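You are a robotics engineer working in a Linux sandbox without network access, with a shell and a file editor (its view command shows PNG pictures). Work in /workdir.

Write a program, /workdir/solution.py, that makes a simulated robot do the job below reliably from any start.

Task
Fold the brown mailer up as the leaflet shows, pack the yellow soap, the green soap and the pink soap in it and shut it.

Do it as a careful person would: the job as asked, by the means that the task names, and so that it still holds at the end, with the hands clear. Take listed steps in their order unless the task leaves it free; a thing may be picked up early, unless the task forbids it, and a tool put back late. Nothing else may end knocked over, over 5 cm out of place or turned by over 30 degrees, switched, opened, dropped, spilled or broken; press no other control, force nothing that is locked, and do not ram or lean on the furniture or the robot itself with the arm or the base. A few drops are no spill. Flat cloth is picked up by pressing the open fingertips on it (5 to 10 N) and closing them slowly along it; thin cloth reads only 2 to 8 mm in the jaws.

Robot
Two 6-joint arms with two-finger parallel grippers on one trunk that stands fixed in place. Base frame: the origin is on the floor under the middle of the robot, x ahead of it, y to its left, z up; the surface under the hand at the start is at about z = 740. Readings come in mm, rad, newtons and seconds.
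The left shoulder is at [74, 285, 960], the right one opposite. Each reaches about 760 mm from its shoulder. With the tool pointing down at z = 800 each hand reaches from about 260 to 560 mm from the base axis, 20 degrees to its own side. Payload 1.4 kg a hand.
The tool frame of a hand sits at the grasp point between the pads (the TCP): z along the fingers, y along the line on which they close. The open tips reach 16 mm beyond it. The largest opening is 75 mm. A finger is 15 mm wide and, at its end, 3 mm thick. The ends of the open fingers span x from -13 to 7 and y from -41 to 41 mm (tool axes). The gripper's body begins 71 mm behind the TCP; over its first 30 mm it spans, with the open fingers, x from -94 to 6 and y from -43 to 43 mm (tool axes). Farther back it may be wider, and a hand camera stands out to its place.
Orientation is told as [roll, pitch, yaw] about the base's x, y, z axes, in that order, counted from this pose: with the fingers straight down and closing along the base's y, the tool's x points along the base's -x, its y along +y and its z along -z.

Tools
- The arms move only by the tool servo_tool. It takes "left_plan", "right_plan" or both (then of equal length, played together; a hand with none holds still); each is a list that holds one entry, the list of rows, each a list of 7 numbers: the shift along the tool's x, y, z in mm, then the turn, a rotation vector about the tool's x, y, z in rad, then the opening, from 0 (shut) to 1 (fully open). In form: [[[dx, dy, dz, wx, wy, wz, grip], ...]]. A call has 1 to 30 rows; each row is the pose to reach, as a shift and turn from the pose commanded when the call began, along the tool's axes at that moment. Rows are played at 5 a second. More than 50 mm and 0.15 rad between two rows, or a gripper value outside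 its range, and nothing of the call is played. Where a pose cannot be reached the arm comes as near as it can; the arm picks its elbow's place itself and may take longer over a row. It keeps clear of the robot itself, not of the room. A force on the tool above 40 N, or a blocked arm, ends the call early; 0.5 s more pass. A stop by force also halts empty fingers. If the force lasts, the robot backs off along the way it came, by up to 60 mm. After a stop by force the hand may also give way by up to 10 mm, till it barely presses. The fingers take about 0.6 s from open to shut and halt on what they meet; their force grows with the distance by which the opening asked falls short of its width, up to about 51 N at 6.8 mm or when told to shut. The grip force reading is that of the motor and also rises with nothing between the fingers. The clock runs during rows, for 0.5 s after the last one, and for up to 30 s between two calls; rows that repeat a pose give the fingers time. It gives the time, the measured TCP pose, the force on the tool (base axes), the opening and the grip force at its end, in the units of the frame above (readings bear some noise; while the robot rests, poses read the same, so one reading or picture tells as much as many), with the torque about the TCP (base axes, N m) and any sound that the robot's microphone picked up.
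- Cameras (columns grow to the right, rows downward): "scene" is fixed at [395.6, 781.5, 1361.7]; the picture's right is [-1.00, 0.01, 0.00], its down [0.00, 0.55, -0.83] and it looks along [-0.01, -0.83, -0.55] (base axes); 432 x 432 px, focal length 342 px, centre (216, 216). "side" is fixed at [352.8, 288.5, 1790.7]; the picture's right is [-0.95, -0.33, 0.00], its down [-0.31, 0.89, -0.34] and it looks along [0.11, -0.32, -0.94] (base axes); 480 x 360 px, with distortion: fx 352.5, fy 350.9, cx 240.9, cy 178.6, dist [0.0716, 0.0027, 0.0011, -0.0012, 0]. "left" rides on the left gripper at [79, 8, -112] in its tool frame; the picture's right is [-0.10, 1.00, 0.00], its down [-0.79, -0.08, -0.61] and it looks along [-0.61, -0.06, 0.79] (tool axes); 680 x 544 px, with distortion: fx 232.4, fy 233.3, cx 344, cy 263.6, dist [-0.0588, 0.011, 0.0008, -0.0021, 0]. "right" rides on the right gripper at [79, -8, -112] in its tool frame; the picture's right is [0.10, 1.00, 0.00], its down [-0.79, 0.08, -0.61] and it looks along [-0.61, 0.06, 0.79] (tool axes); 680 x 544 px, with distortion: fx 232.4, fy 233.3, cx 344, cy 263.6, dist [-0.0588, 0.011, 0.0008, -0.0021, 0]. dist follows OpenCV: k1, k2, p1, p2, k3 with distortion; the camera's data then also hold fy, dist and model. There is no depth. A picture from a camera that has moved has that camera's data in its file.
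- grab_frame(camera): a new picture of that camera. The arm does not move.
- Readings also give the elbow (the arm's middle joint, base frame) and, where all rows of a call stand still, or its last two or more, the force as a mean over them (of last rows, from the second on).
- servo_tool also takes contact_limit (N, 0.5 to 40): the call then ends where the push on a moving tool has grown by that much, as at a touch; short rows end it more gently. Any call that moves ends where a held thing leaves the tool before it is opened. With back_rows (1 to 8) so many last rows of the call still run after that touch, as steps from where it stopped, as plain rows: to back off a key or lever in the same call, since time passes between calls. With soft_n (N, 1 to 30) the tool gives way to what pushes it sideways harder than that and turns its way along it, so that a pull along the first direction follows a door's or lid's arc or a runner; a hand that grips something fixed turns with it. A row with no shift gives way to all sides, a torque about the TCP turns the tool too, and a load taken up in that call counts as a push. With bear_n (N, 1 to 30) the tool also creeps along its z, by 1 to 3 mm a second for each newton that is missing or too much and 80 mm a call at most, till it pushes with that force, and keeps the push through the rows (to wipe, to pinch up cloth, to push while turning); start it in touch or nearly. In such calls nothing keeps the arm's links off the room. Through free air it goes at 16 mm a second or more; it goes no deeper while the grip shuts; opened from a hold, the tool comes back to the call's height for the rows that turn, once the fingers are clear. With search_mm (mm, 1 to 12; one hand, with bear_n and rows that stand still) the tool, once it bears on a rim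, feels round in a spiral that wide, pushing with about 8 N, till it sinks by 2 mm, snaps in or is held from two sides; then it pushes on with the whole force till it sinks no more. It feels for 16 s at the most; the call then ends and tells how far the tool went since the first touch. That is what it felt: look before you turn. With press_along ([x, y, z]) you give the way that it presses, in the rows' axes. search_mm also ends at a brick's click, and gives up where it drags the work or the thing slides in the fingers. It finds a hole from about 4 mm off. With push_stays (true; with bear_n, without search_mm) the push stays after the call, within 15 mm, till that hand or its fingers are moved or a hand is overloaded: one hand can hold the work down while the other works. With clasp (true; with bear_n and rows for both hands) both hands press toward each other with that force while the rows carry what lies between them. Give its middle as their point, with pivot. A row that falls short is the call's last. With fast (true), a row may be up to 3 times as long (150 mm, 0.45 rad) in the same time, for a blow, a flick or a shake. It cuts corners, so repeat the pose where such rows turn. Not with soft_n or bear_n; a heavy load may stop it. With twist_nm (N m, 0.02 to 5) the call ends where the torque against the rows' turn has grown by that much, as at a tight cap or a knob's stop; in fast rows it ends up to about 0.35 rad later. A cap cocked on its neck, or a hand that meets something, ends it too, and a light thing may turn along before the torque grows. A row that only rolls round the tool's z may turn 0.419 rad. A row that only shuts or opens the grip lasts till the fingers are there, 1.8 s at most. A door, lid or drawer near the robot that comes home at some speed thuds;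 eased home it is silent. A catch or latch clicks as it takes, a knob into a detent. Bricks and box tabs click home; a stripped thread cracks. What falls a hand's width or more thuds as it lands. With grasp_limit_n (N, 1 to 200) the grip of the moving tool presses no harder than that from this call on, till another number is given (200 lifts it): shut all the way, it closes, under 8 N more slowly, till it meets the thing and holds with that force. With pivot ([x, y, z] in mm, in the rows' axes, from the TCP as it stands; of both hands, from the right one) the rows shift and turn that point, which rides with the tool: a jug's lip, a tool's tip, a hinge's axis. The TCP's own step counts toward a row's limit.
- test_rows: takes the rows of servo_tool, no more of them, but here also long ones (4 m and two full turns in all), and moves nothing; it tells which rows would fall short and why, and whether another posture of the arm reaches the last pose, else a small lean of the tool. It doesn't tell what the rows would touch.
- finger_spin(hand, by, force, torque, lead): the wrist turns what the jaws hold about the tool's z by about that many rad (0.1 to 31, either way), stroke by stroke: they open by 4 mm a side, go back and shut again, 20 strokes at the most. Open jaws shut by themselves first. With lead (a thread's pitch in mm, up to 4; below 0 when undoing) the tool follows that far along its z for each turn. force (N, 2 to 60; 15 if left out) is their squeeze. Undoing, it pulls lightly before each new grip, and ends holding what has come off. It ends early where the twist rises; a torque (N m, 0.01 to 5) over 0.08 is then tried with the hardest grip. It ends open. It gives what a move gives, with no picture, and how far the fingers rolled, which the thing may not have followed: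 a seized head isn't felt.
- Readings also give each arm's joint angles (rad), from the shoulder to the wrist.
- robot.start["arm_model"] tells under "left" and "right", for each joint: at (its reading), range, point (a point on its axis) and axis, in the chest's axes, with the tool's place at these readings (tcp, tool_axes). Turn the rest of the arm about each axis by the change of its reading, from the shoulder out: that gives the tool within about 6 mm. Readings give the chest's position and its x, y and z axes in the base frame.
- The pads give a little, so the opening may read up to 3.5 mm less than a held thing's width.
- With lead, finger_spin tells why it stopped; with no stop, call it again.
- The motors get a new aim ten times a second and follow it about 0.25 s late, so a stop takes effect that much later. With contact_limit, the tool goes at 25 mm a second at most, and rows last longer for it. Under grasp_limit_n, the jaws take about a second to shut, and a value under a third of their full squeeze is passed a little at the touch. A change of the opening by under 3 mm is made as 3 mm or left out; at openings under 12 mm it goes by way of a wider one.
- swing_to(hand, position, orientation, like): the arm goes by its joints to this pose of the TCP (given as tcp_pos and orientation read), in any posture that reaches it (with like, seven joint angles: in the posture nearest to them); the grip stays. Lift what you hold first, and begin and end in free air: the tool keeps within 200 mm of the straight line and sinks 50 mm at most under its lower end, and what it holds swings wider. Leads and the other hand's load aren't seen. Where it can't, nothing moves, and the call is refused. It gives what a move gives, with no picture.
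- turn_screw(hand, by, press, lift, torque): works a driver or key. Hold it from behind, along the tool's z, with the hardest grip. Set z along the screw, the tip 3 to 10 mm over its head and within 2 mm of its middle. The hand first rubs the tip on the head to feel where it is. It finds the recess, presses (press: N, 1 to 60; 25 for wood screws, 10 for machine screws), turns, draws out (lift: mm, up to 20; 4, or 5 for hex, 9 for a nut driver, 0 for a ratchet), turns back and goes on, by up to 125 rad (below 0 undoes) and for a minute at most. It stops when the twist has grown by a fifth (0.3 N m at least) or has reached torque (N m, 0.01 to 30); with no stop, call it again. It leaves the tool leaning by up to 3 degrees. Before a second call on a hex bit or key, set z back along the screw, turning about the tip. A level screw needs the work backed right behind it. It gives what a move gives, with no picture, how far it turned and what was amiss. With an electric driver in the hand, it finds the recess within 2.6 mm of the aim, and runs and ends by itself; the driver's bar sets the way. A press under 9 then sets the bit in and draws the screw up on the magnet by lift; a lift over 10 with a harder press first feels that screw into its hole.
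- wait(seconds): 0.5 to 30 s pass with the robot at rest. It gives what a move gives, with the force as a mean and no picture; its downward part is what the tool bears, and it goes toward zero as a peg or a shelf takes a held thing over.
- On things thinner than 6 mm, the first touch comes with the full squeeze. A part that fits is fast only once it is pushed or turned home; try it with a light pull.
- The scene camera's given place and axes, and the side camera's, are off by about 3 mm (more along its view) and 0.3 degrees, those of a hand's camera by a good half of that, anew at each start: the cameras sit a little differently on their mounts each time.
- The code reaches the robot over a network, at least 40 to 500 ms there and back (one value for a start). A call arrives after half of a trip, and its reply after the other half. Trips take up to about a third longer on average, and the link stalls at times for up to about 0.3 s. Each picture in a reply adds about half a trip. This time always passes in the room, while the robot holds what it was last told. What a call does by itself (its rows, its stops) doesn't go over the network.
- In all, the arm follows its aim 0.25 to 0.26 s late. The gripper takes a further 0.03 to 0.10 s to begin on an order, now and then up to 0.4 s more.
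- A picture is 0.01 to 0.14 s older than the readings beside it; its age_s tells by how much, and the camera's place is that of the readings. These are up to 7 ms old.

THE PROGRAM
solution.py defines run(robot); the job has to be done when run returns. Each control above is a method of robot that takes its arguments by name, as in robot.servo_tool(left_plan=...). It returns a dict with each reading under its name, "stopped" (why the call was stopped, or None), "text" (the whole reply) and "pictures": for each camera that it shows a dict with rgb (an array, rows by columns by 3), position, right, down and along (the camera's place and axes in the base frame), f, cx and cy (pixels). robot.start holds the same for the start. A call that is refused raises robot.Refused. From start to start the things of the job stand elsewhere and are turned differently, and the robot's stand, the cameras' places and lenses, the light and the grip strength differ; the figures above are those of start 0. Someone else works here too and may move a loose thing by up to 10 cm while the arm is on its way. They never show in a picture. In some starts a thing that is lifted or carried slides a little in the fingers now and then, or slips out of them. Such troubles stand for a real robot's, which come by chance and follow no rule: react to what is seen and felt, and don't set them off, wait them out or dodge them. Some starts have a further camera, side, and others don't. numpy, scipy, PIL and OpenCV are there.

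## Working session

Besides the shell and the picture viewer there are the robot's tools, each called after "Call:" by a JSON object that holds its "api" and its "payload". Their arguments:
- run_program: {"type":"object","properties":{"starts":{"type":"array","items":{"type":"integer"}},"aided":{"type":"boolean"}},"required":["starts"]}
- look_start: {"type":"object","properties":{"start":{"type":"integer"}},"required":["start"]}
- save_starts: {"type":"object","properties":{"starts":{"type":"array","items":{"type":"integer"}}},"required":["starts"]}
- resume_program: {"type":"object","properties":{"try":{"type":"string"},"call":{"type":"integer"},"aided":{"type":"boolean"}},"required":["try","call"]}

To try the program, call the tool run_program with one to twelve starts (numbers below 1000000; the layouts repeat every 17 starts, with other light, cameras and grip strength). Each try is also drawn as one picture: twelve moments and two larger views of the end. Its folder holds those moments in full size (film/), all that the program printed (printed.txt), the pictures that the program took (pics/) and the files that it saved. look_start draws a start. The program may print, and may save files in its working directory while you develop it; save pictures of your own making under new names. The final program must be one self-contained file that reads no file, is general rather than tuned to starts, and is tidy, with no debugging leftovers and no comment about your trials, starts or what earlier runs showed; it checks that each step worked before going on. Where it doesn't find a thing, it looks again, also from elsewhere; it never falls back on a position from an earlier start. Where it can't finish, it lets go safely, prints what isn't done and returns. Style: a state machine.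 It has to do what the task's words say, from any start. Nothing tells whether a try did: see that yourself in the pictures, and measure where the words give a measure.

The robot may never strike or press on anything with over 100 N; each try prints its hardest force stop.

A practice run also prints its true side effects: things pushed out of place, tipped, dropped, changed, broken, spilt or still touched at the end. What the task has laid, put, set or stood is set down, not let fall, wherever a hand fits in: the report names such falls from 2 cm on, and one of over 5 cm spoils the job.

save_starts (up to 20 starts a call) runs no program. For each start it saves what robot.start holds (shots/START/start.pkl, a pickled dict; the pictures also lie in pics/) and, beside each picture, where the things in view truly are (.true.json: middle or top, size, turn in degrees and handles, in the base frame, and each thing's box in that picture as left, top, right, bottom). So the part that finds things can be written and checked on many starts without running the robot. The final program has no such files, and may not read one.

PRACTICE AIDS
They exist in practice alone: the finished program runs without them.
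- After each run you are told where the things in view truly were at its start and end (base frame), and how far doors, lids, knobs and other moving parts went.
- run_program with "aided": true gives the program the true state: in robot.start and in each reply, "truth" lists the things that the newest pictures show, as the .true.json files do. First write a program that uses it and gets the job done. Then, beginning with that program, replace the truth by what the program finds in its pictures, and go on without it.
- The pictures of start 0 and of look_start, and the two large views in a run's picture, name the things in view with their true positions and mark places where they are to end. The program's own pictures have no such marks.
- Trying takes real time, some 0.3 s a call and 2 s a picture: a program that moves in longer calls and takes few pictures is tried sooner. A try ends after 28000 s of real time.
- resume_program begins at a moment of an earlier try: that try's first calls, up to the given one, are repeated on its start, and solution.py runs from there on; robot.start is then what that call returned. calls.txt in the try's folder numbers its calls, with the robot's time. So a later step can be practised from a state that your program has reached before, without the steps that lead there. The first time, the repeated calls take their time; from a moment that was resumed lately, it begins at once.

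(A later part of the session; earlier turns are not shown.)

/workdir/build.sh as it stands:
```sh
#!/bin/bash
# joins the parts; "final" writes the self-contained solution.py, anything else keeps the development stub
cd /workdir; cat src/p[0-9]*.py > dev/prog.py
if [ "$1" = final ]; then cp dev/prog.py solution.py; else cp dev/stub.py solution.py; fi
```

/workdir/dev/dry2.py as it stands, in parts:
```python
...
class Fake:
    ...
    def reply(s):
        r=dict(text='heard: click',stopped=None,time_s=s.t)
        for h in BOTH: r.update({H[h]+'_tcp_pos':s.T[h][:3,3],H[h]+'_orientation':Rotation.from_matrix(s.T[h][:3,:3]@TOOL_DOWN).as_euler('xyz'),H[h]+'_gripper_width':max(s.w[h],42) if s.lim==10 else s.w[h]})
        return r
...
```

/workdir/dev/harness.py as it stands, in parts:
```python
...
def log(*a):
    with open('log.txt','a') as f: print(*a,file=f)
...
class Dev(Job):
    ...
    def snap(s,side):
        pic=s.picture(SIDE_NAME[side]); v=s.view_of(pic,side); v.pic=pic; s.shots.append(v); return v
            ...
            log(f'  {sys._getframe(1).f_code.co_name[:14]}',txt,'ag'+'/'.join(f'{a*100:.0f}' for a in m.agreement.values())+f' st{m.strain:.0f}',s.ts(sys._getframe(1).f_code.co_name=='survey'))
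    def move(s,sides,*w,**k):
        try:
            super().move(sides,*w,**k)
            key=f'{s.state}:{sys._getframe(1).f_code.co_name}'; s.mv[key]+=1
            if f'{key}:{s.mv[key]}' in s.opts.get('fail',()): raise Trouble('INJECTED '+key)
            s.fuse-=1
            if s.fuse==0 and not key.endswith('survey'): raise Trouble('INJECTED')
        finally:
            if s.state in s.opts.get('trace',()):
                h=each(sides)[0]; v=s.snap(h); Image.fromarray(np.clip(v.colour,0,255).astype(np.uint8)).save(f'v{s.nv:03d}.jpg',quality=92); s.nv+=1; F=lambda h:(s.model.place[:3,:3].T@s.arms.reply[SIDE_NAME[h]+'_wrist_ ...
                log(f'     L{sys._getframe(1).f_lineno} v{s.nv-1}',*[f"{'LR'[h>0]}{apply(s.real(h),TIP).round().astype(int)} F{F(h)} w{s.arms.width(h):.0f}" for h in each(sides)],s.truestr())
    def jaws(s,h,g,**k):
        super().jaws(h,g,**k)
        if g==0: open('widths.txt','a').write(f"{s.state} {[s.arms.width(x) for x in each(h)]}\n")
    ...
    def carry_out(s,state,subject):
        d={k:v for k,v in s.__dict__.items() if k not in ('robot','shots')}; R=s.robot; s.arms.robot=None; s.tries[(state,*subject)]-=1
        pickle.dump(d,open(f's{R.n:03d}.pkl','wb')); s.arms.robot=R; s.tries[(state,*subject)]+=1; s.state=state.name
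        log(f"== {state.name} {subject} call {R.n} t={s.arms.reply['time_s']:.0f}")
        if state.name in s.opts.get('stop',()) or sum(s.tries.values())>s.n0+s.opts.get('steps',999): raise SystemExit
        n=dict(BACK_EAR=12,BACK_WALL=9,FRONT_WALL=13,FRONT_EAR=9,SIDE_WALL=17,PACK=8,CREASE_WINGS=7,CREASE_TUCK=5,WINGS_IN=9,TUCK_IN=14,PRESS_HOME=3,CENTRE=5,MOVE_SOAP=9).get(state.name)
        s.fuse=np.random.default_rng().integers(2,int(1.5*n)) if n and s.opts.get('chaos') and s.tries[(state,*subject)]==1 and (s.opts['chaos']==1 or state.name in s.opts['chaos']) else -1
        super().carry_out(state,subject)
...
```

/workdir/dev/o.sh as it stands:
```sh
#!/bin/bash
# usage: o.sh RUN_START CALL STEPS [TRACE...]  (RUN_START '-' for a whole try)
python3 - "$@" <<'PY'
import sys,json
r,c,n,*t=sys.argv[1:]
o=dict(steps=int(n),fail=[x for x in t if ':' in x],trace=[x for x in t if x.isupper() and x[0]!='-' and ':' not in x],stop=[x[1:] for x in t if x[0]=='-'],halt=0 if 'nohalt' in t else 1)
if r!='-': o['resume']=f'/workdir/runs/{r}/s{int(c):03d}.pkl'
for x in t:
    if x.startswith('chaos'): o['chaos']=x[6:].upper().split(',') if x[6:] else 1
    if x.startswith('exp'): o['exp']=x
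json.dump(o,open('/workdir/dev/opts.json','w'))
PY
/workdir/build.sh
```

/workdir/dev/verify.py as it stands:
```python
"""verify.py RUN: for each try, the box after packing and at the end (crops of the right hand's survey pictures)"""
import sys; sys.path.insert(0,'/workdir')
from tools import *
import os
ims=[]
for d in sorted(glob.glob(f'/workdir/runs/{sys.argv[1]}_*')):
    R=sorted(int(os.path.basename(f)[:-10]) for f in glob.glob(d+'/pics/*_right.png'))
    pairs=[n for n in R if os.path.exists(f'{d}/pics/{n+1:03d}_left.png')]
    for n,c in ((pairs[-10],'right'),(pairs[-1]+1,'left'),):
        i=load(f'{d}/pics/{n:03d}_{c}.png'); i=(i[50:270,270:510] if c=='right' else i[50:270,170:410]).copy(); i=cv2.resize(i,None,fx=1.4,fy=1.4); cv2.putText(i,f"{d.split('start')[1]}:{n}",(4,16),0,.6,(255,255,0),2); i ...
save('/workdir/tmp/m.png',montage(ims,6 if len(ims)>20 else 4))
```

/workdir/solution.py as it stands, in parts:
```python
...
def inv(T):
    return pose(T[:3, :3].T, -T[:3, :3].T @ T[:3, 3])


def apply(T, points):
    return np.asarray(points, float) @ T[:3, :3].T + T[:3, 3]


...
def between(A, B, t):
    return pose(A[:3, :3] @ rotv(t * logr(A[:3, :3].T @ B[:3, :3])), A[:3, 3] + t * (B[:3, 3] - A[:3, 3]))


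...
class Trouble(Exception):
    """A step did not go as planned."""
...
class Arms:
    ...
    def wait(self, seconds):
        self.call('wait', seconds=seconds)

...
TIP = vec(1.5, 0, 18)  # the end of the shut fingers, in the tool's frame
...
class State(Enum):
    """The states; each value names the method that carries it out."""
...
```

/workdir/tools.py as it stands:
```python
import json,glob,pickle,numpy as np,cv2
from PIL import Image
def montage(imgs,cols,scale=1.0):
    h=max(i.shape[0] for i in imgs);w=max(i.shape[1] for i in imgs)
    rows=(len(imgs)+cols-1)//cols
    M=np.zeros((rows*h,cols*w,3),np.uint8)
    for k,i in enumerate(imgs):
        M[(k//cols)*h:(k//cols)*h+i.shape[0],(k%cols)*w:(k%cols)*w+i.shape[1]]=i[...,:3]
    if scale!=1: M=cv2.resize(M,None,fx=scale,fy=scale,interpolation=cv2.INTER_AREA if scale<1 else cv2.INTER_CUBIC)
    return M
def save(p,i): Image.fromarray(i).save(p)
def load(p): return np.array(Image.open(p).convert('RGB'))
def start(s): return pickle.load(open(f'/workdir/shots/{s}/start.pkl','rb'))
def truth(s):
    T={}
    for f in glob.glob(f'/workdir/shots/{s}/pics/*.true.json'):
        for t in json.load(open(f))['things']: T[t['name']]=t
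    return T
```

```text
truly, at the end (base frame, mm): brown mailer middle [371.0, 17.0, 741.0], turned -90.0 degrees; brown mailer inside top [375.0, 17.0, 743.0], turned -90.0 degrees; green soap middle [389.0, -40.0, 751.0], turned -89.0 degrees; pink soap middle [388.0, 15.0, 751.0], turned -90.0 degrees; brown mailer left wall top middle [370.0, 113.0, 805.0], turned to 80.8 degrees (shut 90.0, open 0.0); brown mailer right wall top middle [372.0, -78.0, 805.0], turned to 79.9 degrees (shut 90.0, open 0.0); brown mailer left lid wing middle [372.0, 105.0, 779.0], turned to 89.1 degrees (shut 90.0, open 0.0); brown mailer left outer wall middle [370.0, 116.0, 773.0], turned to 89.6 degrees (shut 90.0, open 0.0); brown mailer left front ear middle [341.0, 112.0, 772.0], turned to 89.5 degrees (shut 90.0, open 0.0); brown mailer left inner wall middle [370.0, 109.0, 775.0], turned to 98.4 degrees (shut 90.0, open 0.0); brown mailer right lid wing middle [373.0, -70.0, 779.0], turned to 89.1 degrees (shut 90.0, open 0.0); brown mailer right outer wall middle [372.0, -81.0, 773.0], turned to 89.6 degrees (shut 90.0, open 0.0); brown mailer right front ear middle [342.0, -78.0, 772.0], turned to 89.5 degrees (shut 90.0, open 0.0); brown mailer right inner wall middle [372.0, -74.0, 775.0], turned to 99.3 degrees (shut 90.0, open 0.0); brown mailer left back ear middle [398.0, 113.0, 771.0], turned to 89.5 degrees (shut 90.0, open 0.0); brown mailer right back ear middle [400.0, -78.0, 771.0], turned to 89.5 degrees (shut 90.0, open 0.0)
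truly, parts that move: brown mailer right inner wall turns from 90 (shut) to 0 (open) degrees: -0 at the start, -0 to 109.6 on the way, 99.3 at the end; brown mailer right wall top turns from 90 (shut) to 0 (open) degrees: -0 at the start, -0.1 to 81.2 on the way, 79.9 at the end; brown mailer right front ear turns from 90 (shut) to 0 (open) degrees: -0 at the start, -49.2 to 162.3 on the way, 89.5 at the end; brown mailer right outer wall turns from 90 (shut) to 0 (open) degrees: -0 at the start, -0 to 90.5 on the way, 89.6 at the end; brown mailer right back ear turns from 90 (shut) to 0 (open) degrees: 0 at the start, 0 to 157.8 on the way, 89.5 at the end; brown mailer left front ear turns from 90 (shut) to 0 (open) degrees: -0 at the start, -49.2 to 154.9 on the way, 89.5 at the end; brown mailer front wall turns from 90 (shut) to 0 (open) degrees: 0 at the start, 0 to 152.4 on the way, 89.2 at the end; brown mailer left outer wall turns from 90 (shut) to 0 (open) degrees: -0 at the start, -0 to 90.4 on the way, 89.6 at the end
Trouble in PACK: stopped in row 8 (right hand): the held thing left the tool; the commanded pose is now the measured one
The mailer is folded, packed and shut.

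start 1049: the program ran to its end; ended at 944 s after 467 calls; force stops 0; side effects: none; picture: runs/124_start1049/film.png
truly, at the start (base frame, mm): brown mailer middle [425.0, 59.0, 741.0], turned -103.0 degrees; yellow soap middle [376.0, 366.0, 748.0], turned -65.0 degrees; brown mailer inside top [429.0, 58.0, 743.0], turned -103.0 degrees; green soap middle [355.0, -225.0, 748.0], turned -97.0 degrees; pink soap middle [457.0, -294.0, 748.0], turned -70.0 degrees; brown mailer left front ear middle [372.0, 191.0, 741.0], turned to -0.0 degrees (shut 90.0, open 0.0); brown mailer right inner wall middle [382.0, -135.0, 741.0], turned to -0.0 degrees (shut 90.0, open 0.0); brown mailer right wall top middle [389.0, -102.0, 741.0], turned to -0.0 degrees (shut 90.0, open 0.0); brown mailer right front ear middle [320.0, -38.0, 741.0], turned to -0.0 degrees (shut 90.0, open 0.0); brown mailer left outer wall middle [454.0, 186.0, 741.0], turned to -0.0 degrees (shut 90.0, open 0.0); brown mailer front wall middle [345.0, 77.0, 741.0], turned to 0.0 degrees (shut 90.0, open 0.0); brown mailer left wall top middle [462.0, 220.0, 741.0], turned to -0.0 degrees (shut 90.0, open 0.0); brown mailer right outer wall middle [397.0, -68.0, 741.0], turned to -0.0 degrees (shut 90.0, open 0.0); brown mailer left inner wall middle [469.0, 253.0, 741.0], turned to -0.0 degrees (shut 90.0, open 0.0); brown mailer left back ear middle [531.0, 156.0, 741.0], turned to 0.0 degrees (shut 90.0, open 0.0); brown mailer right back ear middle [479.0, -74.0, 741.0], turned to 0.0 degrees (shut 90.0, open 0.0)
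truly, at the end (base frame, mm): brown mailer middle [375.0, 10.0, 741.0], turned -88.0 degrees; yellow soap middle [391.0, 65.0, 751.0], turned -88.0 degrees; brown mailer inside top [379.0, 10.0, 743.0], turned -88.0 degrees; green soap middle [395.0, -47.0, 751.0], turned -88.0 degrees; pink soap middle [393.0, 9.0, 751.0], turned -88.0 degrees; brown mailer left wall top middle [371.0, 105.0, 805.0], turned to 81.7 degrees (shut 90.0, open 0.0); brown mailer right wall top middle [379.0, -85.0, 805.0], turned to 80.6 degrees (shut 90.0, open 0.0); brown mailer left lid wing middle [373.0, 98.0, 779.0], turned to 89.1 degrees (shut 90.0, open 0.0); brown mailer left outer wall middle [371.0, 109.0, 773.0], turned to 89.6 degrees (shut 90.0, open 0.0); brown mailer left inner wall middle [372.0, 102.0, 775.0], turned to 97.6 degrees (shut 90.0, open 0.0); brown mailer left front ear middle [342.0, 104.0, 772.0], turned to 89.5 degrees (shut 90.0, open 0.0); brown mailer right front ear middle [349.0, -86.0, 772.0], turned to 89.5 degrees (shut 90.0, open 0.0); brown mailer right lid wing middle [380.0, -77.0, 779.0], turned to 89.1 degrees (shut 90.0, open 0.0); brown mailer right outer wall middle [379.0, -88.0, 773.0], turned to 89.6 degrees (shut 90.0, open 0.0); brown mailer right inner wall middle [379.0, -81.0, 775.0], turned to 98.6 degrees (shut 90.0, open 0.0); brown mailer left back ear middle [400.0, 106.0, 771.0], turned to 89.5 degrees (shut 90.0, open 0.0)
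truly, parts that move: brown mailer left front ear turns from 90 (shut) to 0 (open) degrees: -0 at the start, -37.2 to 161.5 on the way, 89.5 at the end; brown mailer right inner wall turns from 90 (shut) to 0 (open) degrees: -0 at the start, -0 to 110.7 on the way, 98.6 at the end; brown mailer right wall top turns from 90 (shut) to 0 (open) degrees: -0 at the start, -0.1 to 83.2 on the way, 80.6 at the end; brown mailer right front ear turns from 90 (shut) to 0 (open) degrees: -0 at the start, -37.2 to 158.5 on the way, 89.5 at the end; brown mailer left outer wall turns from 90 (shut) to 0 (open) degrees: -0 at the start, -0 to 90.4 on the way, 89.6 at the end; brown mailer front wall turns from 90 (shut) to 0 (open) degrees: 0 at the start, 0 to 149.3 on the way, 89.2 at the end; brown mailer left wall top turns from 90 (shut) to 0 (open) degrees: -0 at the start, -0 to 81.7 on the way, 81.7 at the end; brown mailer right outer wall turns from 90 (shut) to 0 (open) degrees: -0 at the start, -0 to 90.5 on the way, 89.6 at the end
Trouble in PACK: stopped in row 3 (left hand): the held thing left the tool; the commanded pose is now the measured one
Trouble in PACK: stopped in row 10 (right hand): the held thing left the tool; the commanded pose is now the measured one
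The mailer is folded, packed and shut.

start 1050: the program ran to its end; ended at 802 s after 440 calls; force stops 0; side effects: none; picture: runs/124_start1050/film.png
truly, at the start (base frame, mm): brown mailer middle [349.0, -48.0, 741.0], turned -104.0 degrees; yellow soap middle [343.0, 339.0, 748.0], turned -55.0 degrees; brown mailer inside top [353.0, -49.0, 743.0], turned -104.0 degrees; green soap middle [291.0, -331.0, 748.0], turned -73.0 degrees; pink soap middle [447.0, -318.0, 748.0], turned -84.0 degrees; brown mailer right inner wall middle [302.0, -241.0, 741.0], turned to -0.0 degrees (shut 90.0, open 0.0); brown mailer right wall top middle [310.0, -208.0, 741.0], turned to -0.0 degrees (shut 90.0, open 0.0); brown mailer front wall middle [269.0, -28.0, 741.0], turned to 0.0 degrees (shut 90.0, open 0.0); brown mailer right outer wall middle [318.0, -174.0, 741.0], turned to -0.0 degrees (shut 90.0, open 0.0); brown mailer left front ear middle [298.0, 86.0, 741.0], turned to -0.0 degrees (shut 90.0, open 0.0); brown mailer right back ear middle [400.0, -181.0, 741.0], turned to 0.0 degrees (shut 90.0, open 0.0); brown mailer left outer wall middle [381.0, 79.0, 741.0], turned to -0.0 degrees (shut 90.0, open 0.0); brown mailer right front ear middle [242.0, -142.0, 741.0], turned to -0.0 degrees (shut 90.0, open 0.0); brown mailer left wall top middle [389.0, 112.0, 741.0], turned to -0.0 degrees (shut 90.0, open 0.0); brown mailer right lid wing middle [482.0, -194.0, 741.0], turned to 0.0 degrees (shut 90.0, open 0.0); brown mailer left inner wall middle [397.0, 145.0, 741.0], turned to -0.0 degrees (shut 90.0, open 0.0)
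truly, at the end (base frame, mm): brown mailer middle [372.0, 6.0, 741.0], turned -92.0 degrees; brown mailer inside top [376.0, 6.0, 743.0], turned -92.0 degrees; green soap middle [387.0, -50.0, 751.0], turned -92.0 degrees; pink soap middle [389.0, 2.0, 751.0], turned -92.0 degrees; brown mailer left wall top middle [375.0, 101.0, 805.0], turned to 80.8 degrees (shut 90.0, open 0.0); brown mailer right wall top middle [368.0, -89.0, 805.0], turned to 79.1 degrees (shut 90.0, open 0.0); brown mailer left lid wing middle [376.0, 93.0, 779.0], turned to 89.1 degrees (shut 90.0, open 0.0); brown mailer left outer wall middle [375.0, 105.0, 773.0], turned to 89.6 degrees (shut 90.0, open 0.0); brown mailer left inner wall middle [375.0, 97.0, 775.0], turned to 98.5 degrees (shut 90.0, open 0.0); brown mailer right lid wing middle [370.0, -81.0, 779.0], turned to 89.1 degrees (shut 90.0, open 0.0); brown mailer right outer wall middle [368.0, -92.0, 773.0], turned to 89.7 degrees (shut 90.0, open 0.0); brown mailer right inner wall middle [368.0, -85.0, 775.0], turned to 100.1 degrees (shut 90.0, open 0.0); brown mailer lid middle [372.0, 6.0, 802.0], turned to 91.5 degrees (shut 90.0, open 0.0); brown mailer front wall middle [320.0, 8.0, 773.0], turned to 89.2 degrees (shut 90.0, open 0.0); brown mailer tuck flap middle [323.0, 8.0, 772.0], turned to 88.1 degrees (shut 90.0, open 0.0); brown mailer back wall middle [422.0, 4.0, 773.0], turned to 91.2 degrees (shut 90.0, open 0.0)
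truly, parts that move: brown mailer right inner wall turns from 90 (shut) to 0 (open) degrees: -0 at the start, -0 to 110.4 on the way, 100.1 at the end; brown mailer right wall top turns from 90 (shut) to 0 (open) degrees: -0 at the start, -0 to 80.7 on the way, 79.1 at the end; brown mailer front wall turns from 90 (shut) to 0 (open) degrees: 0 at the start, 0 to 147.5 on the way, 89.2 at the end; brown mailer right outer wall turns from 90 (shut) to 0 (open) degrees: -0 at the start, -0 to 90.5 on the way, 89.7 at the end; brown mailer left front ear turns from 90 (shut) to 0 (open) degrees: -0 at the start, -29.4 to 156.8 on the way, 89.5 at the end; brown mailer right back ear turns from 90 (shut) to 0 (open) degrees: 0 at the start, 0 to 159.4 on the way, 89.5 at the end; brown mailer left outer wall turns from 90 (shut) to 0 (open) degrees: -0 at the start, -0 to 90.4 on the way, 89.6 at the end; brown mailer right front ear turns from 90 (shut) to 0 (open) degrees: -0 at the start, -29.4 to 157 on the way, 89.5 at the end
The mailer is folded, packed and shut.

start 1051: the program ran to its end; ended at 691 s after 433 calls; force stops 0; side effects: none; picture: runs/124_start1051/film.png
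truly, at the start (base frame, mm): brown mailer middle [309.0, 85.0, 741.0], turned -119.0 degrees; yellow soap middle [285.0, 348.0, 748.0], turned -89.0 degrees; brown mailer inside top [313.0, 83.0, 743.0], turned -119.0 degrees; green soap middle [315.0, -334.0, 748.0], turned -58.0 degrees; pink soap middle [459.0, -285.0, 748.0], turned -89.0 degrees; brown mailer front wall middle [236.0, 125.0, 741.0], turned to 0.0 degrees (shut 90.0, open 0.0); brown mailer back wall middle [382.0, 45.0, 741.0], turned to -0.0 degrees (shut 90.0, open 0.0); brown mailer left outer wall middle [371.0, 199.0, 741.0], turned to -0.0 degrees (shut 90.0, open 0.0); brown mailer left front ear middle [294.0, 227.0, 741.0], turned to -0.0 degrees (shut 90.0, open 0.0); brown mailer left back ear middle [437.0, 150.0, 741.0], turned to 0.0 degrees (shut 90.0, open 0.0); brown mailer left wall top middle [388.0, 230.0, 741.0], turned to -0.0 degrees (shut 90.0, open 0.0); brown mailer right outer wall middle [247.0, -29.0, 741.0], turned to -0.0 degrees (shut 90.0, open 0.0); brown mailer right front ear middle [181.0, 21.0, 741.0], turned to -0.0 degrees (shut 90.0, open 0.0); brown mailer left inner wall middle [404.0, 260.0, 741.0], turned to -0.0 degrees (shut 90.0, open 0.0); brown mailer right back ear middle [324.0, -57.0, 741.0], turned to 0.0 degrees (shut 90.0, open 0.0); brown mailer lid middle [453.0, 7.0, 741.0], turned to -0.0 degrees (shut 90.0, open 0.0)
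truly, at the end (base frame, mm): brown mailer middle [379.0, 10.0, 741.0], turned -87.0 degrees; yellow soap middle [394.0, 69.0, 751.0], turned -87.0 degrees; brown mailer inside top [383.0, 10.0, 743.0], turned -87.0 degrees; green soap middle [400.0, -46.0, 751.0], turned -87.0 degrees; pink soap middle [397.0, 9.0, 751.0], turned -87.0 degrees; brown mailer left wall top middle [374.0, 105.0, 805.0], turned to 81.1 degrees (shut 90.0, open 0.0); brown mailer right wall top middle [384.0, -85.0, 805.0], turned to 80.6 degrees (shut 90.0, open 0.0); brown mailer left lid wing middle [376.0, 97.0, 779.0], turned to 89.1 degrees (shut 90.0, open 0.0); brown mailer left outer wall middle [374.0, 108.0, 773.0], turned to 89.6 degrees (shut 90.0, open 0.0); brown mailer left inner wall middle [374.0, 101.0, 775.0], turned to 98.2 degrees (shut 90.0, open 0.0); brown mailer right lid wing middle [386.0, -77.0, 779.0], turned to 89.1 degrees (shut 90.0, open 0.0); brown mailer right outer wall middle [385.0, -89.0, 773.0], turned to 89.6 degrees (shut 90.0, open 0.0); brown mailer right inner wall middle [384.0, -82.0, 775.0], turned to 98.7 degrees (shut 90.0, open 0.0); brown mailer lid middle [380.0, 10.0, 802.0], turned to 91.5 degrees (shut 90.0, open 0.0); brown mailer front wall middle [327.0, 7.0, 773.0], turned to 89.2 degrees (shut 90.0, open 0.0); brown mailer tuck flap middle [330.0, 7.0, 772.0], turned to 88.1 degrees (shut 90.0, open 0.0)
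truly, parts that move: brown mailer front wall turns from 90 (shut) to 0 (open) degrees: 0 at the start, 0 to 148.4 on the way, 89.2 at the end; brown mailer back wall turns from 90 (shut) to 0 (open) degrees: -0 at the start, -0 to 92.8 on the way, 91.2 at the end; brown mailer left outer wall turns from 90 (shut) to 0 (open) degrees: -0 at the start, -0 to 90.4 on the way, 89.6 at the end; brown mailer left front ear turns from 90 (shut) to 0 (open) degrees: -0 at the start, -34 to 154.6 on the way, 89.5 at the end; brown mailer left back ear turns from 90 (shut) to 0 (open) degrees: 0 at the start, 0 to 157.9 on the way, 89.5 at the end; brown mailer left wall top turns from 90 (shut) to 0 (open) degrees: -0 at the start, -0 to 83 on the way, 81.1 at the end; brown mailer right outer wall turns from 90 (shut) to 0 (open) degrees: -0 at the start, -0 to 90.4 on the way, 89.6 at the end; brown mailer right front ear turns from 90 (shut) to 0 (open) degrees: -0 at the start, -34 to 155.5 on the way, 89.5 at the end
The mailer is folded, packed and shut.

start 1052: the program ran to its end; ended at 789 s after 429 calls; force stops 0; side effects: none; picture: runs/124_start1052/film.png
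truly, at the start (base frame, mm): brown mailer middle [445.0, 104.0, 741.0], turned -92.0 degrees; yellow soap middle [416.0, 378.0, 748.0], turned -80.0 degrees; brown mailer inside top [449.0, 104.0, 743.0], turned -92.0 degrees; green soap middle [445.0, -236.0, 748.0], turned -109.0 degrees; pink soap middle [555.0, -274.0, 748.0], turned -88.0 degrees; brown mailer front wall middle [362.0, 107.0, 741.0], turned to 0.0 degrees (shut 90.0, open 0.0); brown mailer left front ear middle [367.0, 224.0, 741.0], turned to -0.0 degrees (shut 90.0, open 0.0); brown mailer right front ear middle [359.0, -11.0, 741.0], turned to -0.0 degrees (shut 90.0, open 0.0); brown mailer left outer wall middle [449.0, 234.0, 741.0], turned to -0.0 degrees (shut 90.0, open 0.0); brown mailer left wall top middle [450.0, 269.0, 741.0], turned to -0.0 degrees (shut 90.0, open 0.0); brown mailer right outer wall middle [440.0, -26.0, 741.0], turned to -0.0 degrees (shut 90.0, open 0.0); brown mailer back wall middle [528.0, 102.0, 741.0], turned to -0.0 degrees (shut 90.0, open 0.0); brown mailer left inner wall middle [451.0, 303.0, 741.0], turned to -0.0 degrees (shut 90.0, open 0.0); brown mailer right wall top middle [439.0, -61.0, 741.0], turned to -0.0 degrees (shut 90.0, open 0.0); brown mailer left back ear middle [530.0, 219.0, 741.0], turned to 0.0 degrees (shut 90.0, open 0.0); brown mailer right back ear middle [522.0, -16.0, 741.0], turned to 0.0 degrees (shut 90.0, open 0.0)
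truly, at the end (base frame, mm): brown mailer middle [379.0, 9.0, 741.0], turned -91.0 degrees; brown mailer inside top [383.0, 9.0, 743.0], turned -91.0 degrees; green soap middle [393.0, -51.0, 751.0], turned -87.0 degrees; pink soap middle [396.0, 8.0, 751.0], turned -91.0 degrees; brown mailer left wall top middle [380.0, 105.0, 805.0], turned to 80.9 degrees (shut 90.0, open 0.0); brown mailer right wall top middle [378.0, -86.0, 805.0], turned to 79.8 degrees (shut 90.0, open 0.0); brown mailer left lid wing middle [381.0, 97.0, 779.0], turned to 89.1 degrees (shut 90.0, open 0.0); brown mailer left outer wall middle [380.0, 108.0, 773.0], turned to 89.6 degrees (shut 90.0, open 0.0); brown mailer left front ear middle [351.0, 105.0, 772.0], turned to 89.5 degrees (shut 90.0, open 0.0); brown mailer left inner wall middle [380.0, 101.0, 775.0], turned to 98.3 degrees (shut 90.0, open 0.0); brown mailer right lid wing middle [379.0, -78.0, 779.0], turned to 89.1 degrees (shut 90.0, open 0.0); brown mailer right outer wall middle [377.0, -89.0, 773.0], turned to 89.6 degrees (shut 90.0, open 0.0); brown mailer right front ear middle [348.0, -85.0, 772.0], turned to 89.5 degrees (shut 90.0, open 0.0); brown mailer right inner wall middle [378.0, -82.0, 775.0], turned to 99.4 degrees (shut 90.0, open 0.0); brown mailer left back ear middle [408.0, 104.0, 771.0], turned to 89.5 degrees (shut 90.0, open 0.0); brown mailer right back ear middle [406.0, -86.0, 771.0], turned to 89.5 degrees (shut 90.0, open 0.0)
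truly, parts that move: brown mailer front wall turns from 90 (shut) to 0 (open) degrees: 0 at the start, 0 to 149.6 on the way, 89.2 at the end; brown mailer left front ear turns from 90 (shut) to 0 (open) degrees: -0 at the start, -39.1 to 158.7 on the way, 89.5 at the end; brown mailer right front ear turns from 90 (shut) to 0 (open) degrees: -0 at the start, -39.1 to 156.5 on the way, 89.5 at the end; brown mailer left outer wall turns from 90 (shut) to 0 (open) degrees: -0 at the start, -0 to 90.4 on the way, 89.6 at the end; brown mailer left wall top turns from 90 (shut) to 0 (open) degrees: -0 at the start, -0 to 80.9 on the way, 80.9 at the end; brown mailer right outer wall turns from 90 (shut) to 0 (open) degrees: -0 at the start, -0 to 90.4 on the way, 89.6 at the end; brown mailer back wall turns from 90 (shut) to 0 (open) degrees: -0 at the start, -0 to 92.7 on the way, 91.2 at the end; brown mailer left inner wall turns from 90 (shut) to 0 (open) degrees: -0 at the start, -0 to 109.4 on the way, 98.3 at the end
The mailer is folded, packed and shut.

start 250007: the program ran to its end; ended at 776 s after 462 calls; force stops 0; side effects: none; picture: runs/124_start250007/film.png
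truly, at the start (base frame, mm): brown mailer middle [263.0, -22.0, 741.0], turned -121.0 degrees; yellow soap middle [278.0, 307.0, 748.0], turned -88.0 degrees; brown mailer inside top [267.0, -24.0, 743.0], turned -121.0 degrees; green soap middle [280.0, -385.0, 748.0], turned -86.0 degrees; pink soap middle [427.0, -366.0, 748.0], turned -97.0 degrees; brown mailer front wall middle [192.0, 21.0, 741.0], turned to 0.0 degrees (shut 90.0, open 0.0); brown mailer left outer wall middle [330.0, 90.0, 741.0], turned to -0.0 degrees (shut 90.0, open 0.0); brown mailer left front ear middle [254.0, 121.0, 741.0], turned to -0.0 degrees (shut 90.0, open 0.0); brown mailer back wall middle [335.0, -64.0, 741.0], turned to -0.0 degrees (shut 90.0, open 0.0); brown mailer left wall top middle [348.0, 120.0, 741.0], turned to -0.0 degrees (shut 90.0, open 0.0); brown mailer left back ear middle [394.0, 38.0, 741.0], turned to 0.0 degrees (shut 90.0, open 0.0); brown mailer right lid wing middle [348.0, -200.0, 741.0], turned to 0.0 degrees (shut 90.0, open 0.0); brown mailer right back ear middle [273.0, -164.0, 741.0], turned to 0.0 degrees (shut 90.0, open 0.0); brown mailer left inner wall middle [365.0, 149.0, 741.0], turned to -0.0 degrees (shut 90.0, open 0.0); brown mailer right front ear middle [133.0, -81.0, 741.0], turned to -0.0 degrees (shut 90.0, open 0.0); brown mailer right outer wall middle [197.0, -133.0, 741.0], turned to -0.0 degrees (shut 90.0, open 0.0)
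truly, at the end (base frame, mm): brown mailer middle [381.0, -27.0, 741.0], turned -86.0 degrees; yellow soap middle [394.0, 29.0, 751.0], turned -86.0 degrees; brown mailer inside top [385.0, -27.0, 743.0], turned -86.0 degrees; green soap middle [402.0, -81.0, 751.0], turned -86.0 degrees; pink soap middle [399.0, -27.0, 751.0], turned -86.0 degrees; brown mailer left wall top middle [374.0, 68.0, 805.0], turned to 80.2 degrees (shut 90.0, open 0.0); brown mailer right wall top middle [389.0, -122.0, 805.0], turned to 81.6 degrees (shut 90.0, open 0.0); brown mailer left lid wing middle [376.0, 60.0, 779.0], turned to 89.1 degrees (shut 90.0, open 0.0); brown mailer left outer wall middle [373.0, 71.0, 773.0], turned to 89.6 degrees (shut 90.0, open 0.0); brown mailer left inner wall middle [374.0, 64.0, 775.0], turned to 99.1 degrees (shut 90.0, open 0.0); brown mailer right lid wing middle [389.0, -114.0, 779.0], turned to 89.1 degrees (shut 90.0, open 0.0); brown mailer right outer wall middle [389.0, -125.0, 773.0], turned to 89.6 degrees (shut 90.0, open 0.0); brown mailer right inner wall middle [388.0, -118.0, 775.0], turned to 97.7 degrees (shut 90.0, open 0.0); brown mailer lid middle [381.0, -27.0, 802.0], turned to 91.5 degrees (shut 90.0, open 0.0); brown mailer front wall middle [329.0, -31.0, 773.0], turned to 89.2 degrees (shut 90.0, open 0.0); brown mailer tuck flap middle [332.0, -31.0, 772.0], turned to 88.1 degrees (shut 90.0, open 0.0)
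truly, parts that move: brown mailer front wall turns from 90 (shut) to 0 (open) degrees: 0 at the start, 0 to 149.8 on the way, 89.2 at the end; brown mailer left outer wall turns from 90 (shut) to 0 (open) degrees: -0 at the start, -0 to 90.5 on the way, 89.6 at the end; brown mailer left front ear turns from 90 (shut) to 0 (open) degrees: -0 at the start, -39.6 to 160.8 on the way, 89.5 at the end; brown mailer back wall turns from 90 (shut) to 0 (open) degrees: -0 at the start, -0 to 92.8 on the way, 91.2 at the end; brown mailer left wall top turns from 90 (shut) to 0 (open) degrees: -0 at the start, -0.1 to 80.9 on the way, 80.2 at the end; brown mailer left back ear turns from 90 (shut) to 0 (open) degrees: 0 at the start, 0 to 158.3 on the way, 89.5 at the end; brown mailer right lid wing turns from 90 (shut) to 0 (open) degrees: 0 at the start, 0 to 119.2 on the way, 89.1 at the end; brown mailer right back ear turns from 90 (shut) to 0 (open) degrees: 0 at the start, 0 to 156.9 on the way, 89.5 at the end
The mailer is folded, packed and shut.

start 610331: the program ran to its end; ended at 845 s after 447 calls; force stops 0; side effects: none; picture: runs/124_start610331/film.png
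truly, at the start (base frame, mm): brown mailer middle [309.0, 85.0, 741.0], turned -119.0 degrees; yellow soap middle [285.0, 348.0, 748.0], turned -89.0 degrees; brown mailer inside top [313.0, 83.0, 743.0], turned -119.0 degrees; green soap middle [315.0, -334.0, 748.0], turned -58.0 degrees; pink soap middle [459.0, -285.0, 748.0], turned -89.0 degrees; brown mailer right back ear middle [324.0, -57.0, 741.0], turned to 0.0 degrees (shut 90.0, open 0.0); brown mailer right lid wing middle [401.0, -90.0, 741.0], turned to 0.0 degrees (shut 90.0, open 0.0); brown mailer right inner wall middle [214.0, -89.0, 741.0], turned to -0.0 degrees (shut 90.0, open 0.0); brown mailer right wall top middle [230.0, -60.0, 741.0], turned to -0.0 degrees (shut 90.0, open 0.0); brown mailer front wall middle [236.0, 125.0, 741.0], turned to 0.0 degrees (shut 90.0, open 0.0); brown mailer right outer wall middle [247.0, -29.0, 741.0], turned to -0.0 degrees (shut 90.0, open 0.0); brown mailer right front ear middle [181.0, 21.0, 741.0], turned to -0.0 degrees (shut 90.0, open 0.0); brown mailer back wall middle [382.0, 45.0, 741.0], turned to -0.0 degrees (shut 90.0, open 0.0); brown mailer left front ear middle [294.0, 227.0, 741.0], turned to -0.0 degrees (shut 90.0, open 0.0); brown mailer left outer wall middle [371.0, 199.0, 741.0], turned to -0.0 degrees (shut 90.0, open 0.0); brown mailer lid middle [453.0, 7.0, 741.0], turned to -0.0 degrees (shut 90.0, open 0.0)
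truly, at the end (base frame, mm): brown mailer middle [376.0, 11.0, 741.0], turned -91.0 degrees; green soap middle [391.0, -44.0, 751.0], turned -92.0 degrees; pink soap middle [393.0, 12.0, 751.0], turned -92.0 degrees; brown mailer right wall top middle [373.0, -84.0, 805.0], turned to 84.0 degrees (shut 90.0, open 0.0); brown mailer left wall top middle [378.0, 107.0, 805.0], turned to 81.3 degrees (shut 90.0, open 0.0); brown mailer right lid wing middle [375.0, -76.0, 779.0], turned to 89.1 degrees (shut 90.0, open 0.0); brown mailer left lid wing middle [379.0, 99.0, 779.0], turned to 89.1 degrees (shut 90.0, open 0.0); brown mailer left outer wall middle [378.0, 110.0, 773.0], turned to 89.6 degrees (shut 90.0, open 0.0); brown mailer right outer wall middle [373.0, -87.0, 773.0], turned to 89.6 degrees (shut 90.0, open 0.0); brown mailer left inner wall middle [378.0, 103.0, 775.0], turned to 98.0 degrees (shut 90.0, open 0.0); brown mailer right inner wall middle [373.0, -80.0, 775.0], turned to 95.3 degrees (shut 90.0, open 0.0); brown mailer lid middle [376.0, 11.0, 802.0], turned to 91.5 degrees (shut 90.0, open 0.0); brown mailer front wall middle [324.0, 13.0, 773.0], turned to 89.2 degrees (shut 90.0, open 0.0); brown mailer tuck flap middle [327.0, 13.0, 772.0], turned to 88.1 degrees (shut 90.0, open 0.0); brown mailer back wall middle [426.0, 10.0, 773.0], turned to 91.2 degrees (shut 90.0, open 0.0)
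truly, parts that move: brown mailer right back ear turns from 90 (shut) to 0 (open) degrees: 0 at the start, 0 to 159.4 on the way, 89.5 at the end; brown mailer right lid wing turns from 90 (shut) to 0 (open) degrees: 0 at the start, 0 to 120.2 on the way, 89.1 at the end; brown mailer right inner wall turns from 90 (shut) to 0 (open) degrees: -0 at the start, -0 to 110.4 on the way, 95.3 at the end; brown mailer right wall top turns from 90 (shut) to 0 (open) degrees: -0 at the start, -0 to 85 on the way, 84 at the end; brown mailer front wall turns from 90 (shut) to 0 (open) degrees: 0 at the start, 0 to 148.6 on the way, 89.2 at the end; brown mailer right outer wall turns from 90 (shut) to 0 (open) degrees: -0 at the start, -0 to 90.6 on the way, 89.6 at the end; brown mailer right front ear turns from 90 (shut) to 0 (open) degrees: -0 at the start, -34.7 to 161.7 on the way, 89.5 at the end; brown mailer back wall turns from 90 (shut) to 0 (open) degrees: -0 at the start, -0 to 92.8 on the way, 91.2 at the end
The mailer is folded, packed and shut.

start 873412: the program ran to its end; ended at 703 s after 419 calls; force stops 0; side effects: none; picture: runs/124_start873412/film.png
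truly, at the start (base frame, mm): brown mailer middle [288.0, -18.0, 741.0], turned -116.0 degrees; yellow soap middle [309.0, 285.0, 748.0], turned -110.0 degrees; brown mailer inside top [292.0, -20.0, 743.0], turned -116.0 degrees; green soap middle [285.0, -373.0, 748.0], turned -63.0 degrees; pink soap middle [374.0, -386.0, 748.0], turned -96.0 degrees; brown mailer front wall middle [214.0, 18.0, 741.0], turned to 0.0 degrees (shut 90.0, open 0.0); brown mailer left front ear middle [265.0, 123.0, 741.0], turned to -0.0 degrees (shut 90.0, open 0.0); brown mailer left outer wall middle [344.0, 99.0, 741.0], turned to -0.0 degrees (shut 90.0, open 0.0); brown mailer left wall top middle [359.0, 131.0, 741.0], turned to -0.0 degrees (shut 90.0, open 0.0); brown mailer back wall middle [363.0, -54.0, 741.0], turned to -0.0 degrees (shut 90.0, open 0.0); brown mailer left back ear middle [413.0, 53.0, 741.0], turned to 0.0 degrees (shut 90.0, open 0.0); brown mailer left inner wall middle [374.0, 161.0, 741.0], turned to -0.0 degrees (shut 90.0, open 0.0); brown mailer right front ear middle [164.0, -89.0, 741.0], turned to -0.0 degrees (shut 90.0, open 0.0); brown mailer right back ear middle [311.0, -159.0, 741.0], turned to 0.0 degrees (shut 90.0, open 0.0); brown mailer right lid wing middle [389.0, -188.0, 741.0], turned to 0.0 degrees (shut 90.0, open 0.0); brown mailer right outer wall middle [232.0, -135.0, 741.0], turned to -0.0 degrees (shut 90.0, open 0.0)
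truly, at the end (base frame, mm): brown mailer middle [372.0, -30.0, 741.0], turned -86.0 degrees; yellow soap middle [386.0, 22.0, 751.0], turned -88.0 degrees; brown mailer inside top [376.0, -30.0, 743.0], turned -86.0 degrees; green soap middle [394.0, -85.0, 751.0], turned -86.0 degrees; pink soap middle [390.0, -30.0, 751.0], turned -86.0 degrees; brown mailer left wall top middle [366.0, 65.0, 805.0], turned to 80.3 degrees (shut 90.0, open 0.0); brown mailer right wall top middle [379.0, -125.0, 805.0], turned to 80.2 degrees (shut 90.0, open 0.0); brown mailer left lid wing middle [368.0, 57.0, 779.0], turned to 89.1 degrees (shut 90.0, open 0.0); brown mailer left outer wall middle [366.0, 68.0, 773.0], turned to 89.6 degrees (shut 90.0, open 0.0); brown mailer left inner wall middle [366.0, 61.0, 775.0], turned to 98.9 degrees (shut 90.0, open 0.0); brown mailer right lid wing middle [380.0, -117.0, 779.0], turned to 89.1 degrees (shut 90.0, open 0.0); brown mailer right outer wall middle [379.0, -128.0, 773.0], turned to 89.6 degrees (shut 90.0, open 0.0); brown mailer right inner wall middle [379.0, -121.0, 775.0], turned to 99.1 degrees (shut 90.0, open 0.0); brown mailer lid middle [373.0, -30.0, 802.0], turned to 91.5 degrees (shut 90.0, open 0.0); brown mailer front wall middle [321.0, -33.0, 773.0], turned to 89.2 degrees (shut 90.0, open 0.0); brown mailer tuck flap middle [324.0, -33.0, 772.0], turned to 88.1 degrees (shut 90.0, open 0.0)
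truly, parts that move: brown mailer front wall turns from 90 (shut) to 0 (open) degrees: 0 at the start, 0 to 151.8 on the way, 89.2 at the end; brown mailer left front ear turns from 90 (shut) to 0 (open) degrees: -0 at the start, -47.2 to 159.5 on the way, 89.5 at the end; brown mailer left outer wall turns from 90 (shut) to 0 (open) degrees: -0 at the start, -0 to 90.5 on the way, 89.6 at the end; brown mailer left wall top turns from 90 (shut) to 0 (open) degrees: -0 at the start, -0 to 81.3 on the way, 80.3 at the end; brown mailer back wall turns from 90 (shut) to 0 (open) degrees: -0 at the start, -0 to 92.8 on the way, 91.2 at the end; brown mailer left back ear turns from 90 (shut) to 0 (open) degrees: 0 at the start, 0 to 158.4 on the way, 89.5 at the end; brown mailer left inner wall turns from 90 (shut) to 0 (open) degrees: -0 at the start, -0 to 110.3 on the way, 98.9 at the end; brown mailer right front ear turns from 90 (shut) to 0 (open) degrees: -0 at the start, -47.2 to 154.9 on the way, 89.5 at the end
The mailer is folded, packed and shut.
```

```bash
cd /workdir; python3 dev/verify.py 124
```

```text
(no output)
```

View /workdir/tmp/m.png

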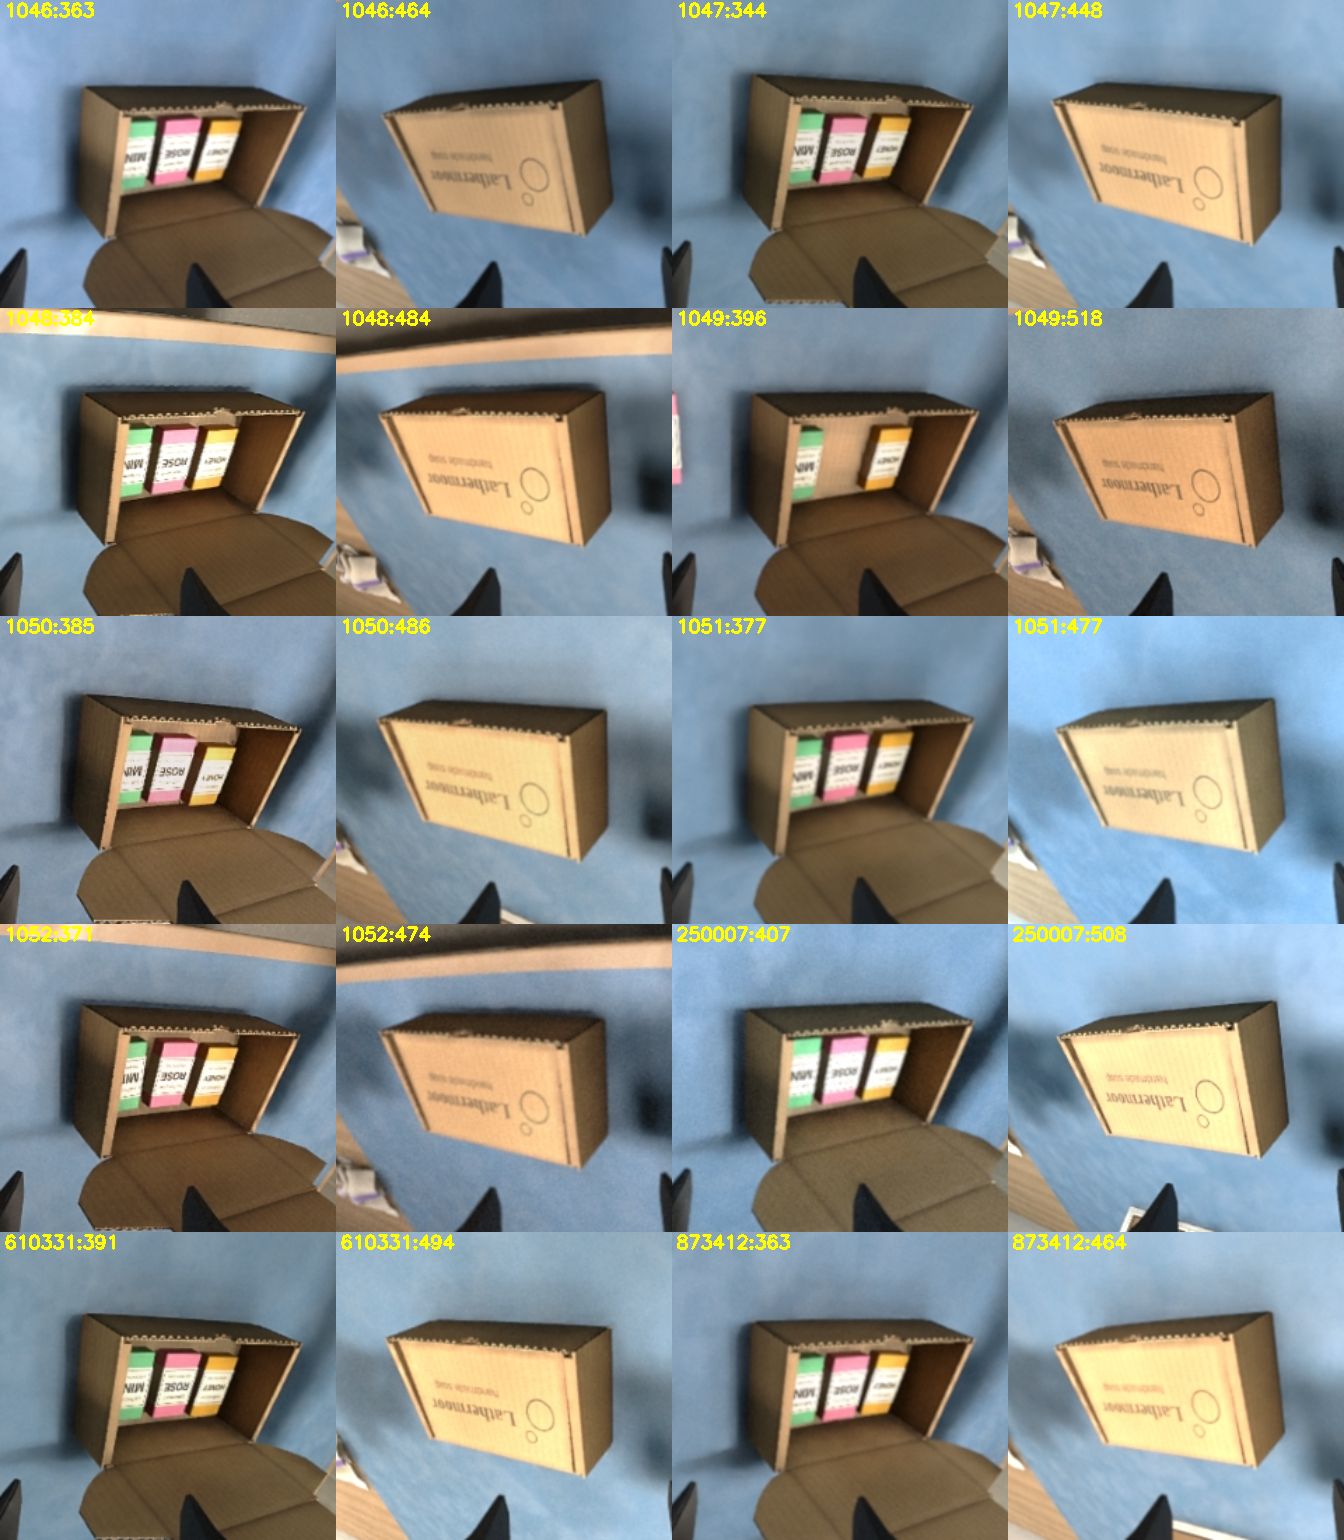

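```bash
cd /workdir; python3 - <<'E'
s=open('dev/harness.py').read()
s=s.replace("""    def move(s,sides,*w,**k):
        try:
""","""    def move(s,sides,*w,**k):
        if s.opts.get('drops') and sys._getframe(1).f_code.co_name=='pack' and k.get('step')==30 and s.tries[State.PACK,s.lifted]==1:
            t=np.random.default_rng().uniform(0.05,0.85); T=between(w[1],w[2],t); log(f'  DROP {s.lifted} at X={apply(T,TIP)[0]:.0f}')
            super().move(sides,w[0],w[1],T,**k); s.jaws(sides,56); s.arms.wait(1); s.snap(sides); raise Trouble('DROPPED')
        try:
""")
s=s.replace("""        log(f"== {state.name} {subject} call {R.n} t={s.arms.reply['time_s']:.0f}")
""","""        log(f"== {state.name} {subject} call {R.n} t={s.arms.reply['time_s']:.0f}")
        if s.opts.get('drops') and s.lifted and state.name in('PACK','FIND_SOAP','MOVE_SOAP','CREASE_WINGS'): log('  SOAPS',{n[0]:round(x) for n,x in s.packed.items()},*[f"{n[0]}{np.round(apply(inv(s.model.place),t['centre'])).astype(int)} yaw{t['yaw']:.0f} tilt{t.get('tilt')}" for n,t in R.truth.items() if n.endswith('soap')])
""")
open('dev/harness.py','w').write(s)
s=open('dev/o.sh').read()
s=s.replace("    if x.startswith('exp')","    if x=='drops': o['drops']=1\n    if x.startswith('exp')")
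open('dev/o.sh','w').write(s)
E
dev/o.sh - 0 44 nohalt drops; cat dev/opts.json; cat solution.py | head; ls runs | cut -c1-3 | uniq | tail -14 | tr '\n' ' '
```

```text
{"steps": 44, "fail": [], "trace": [], "stop": [], "halt": 0, "drops": 1}import sys; sys.path.insert(0,'/workdir/dev')
import harness
def run(robot): harness.run(robot)
111 112 113 114 115 116 117 118 119 120 121 122 123 124 
```

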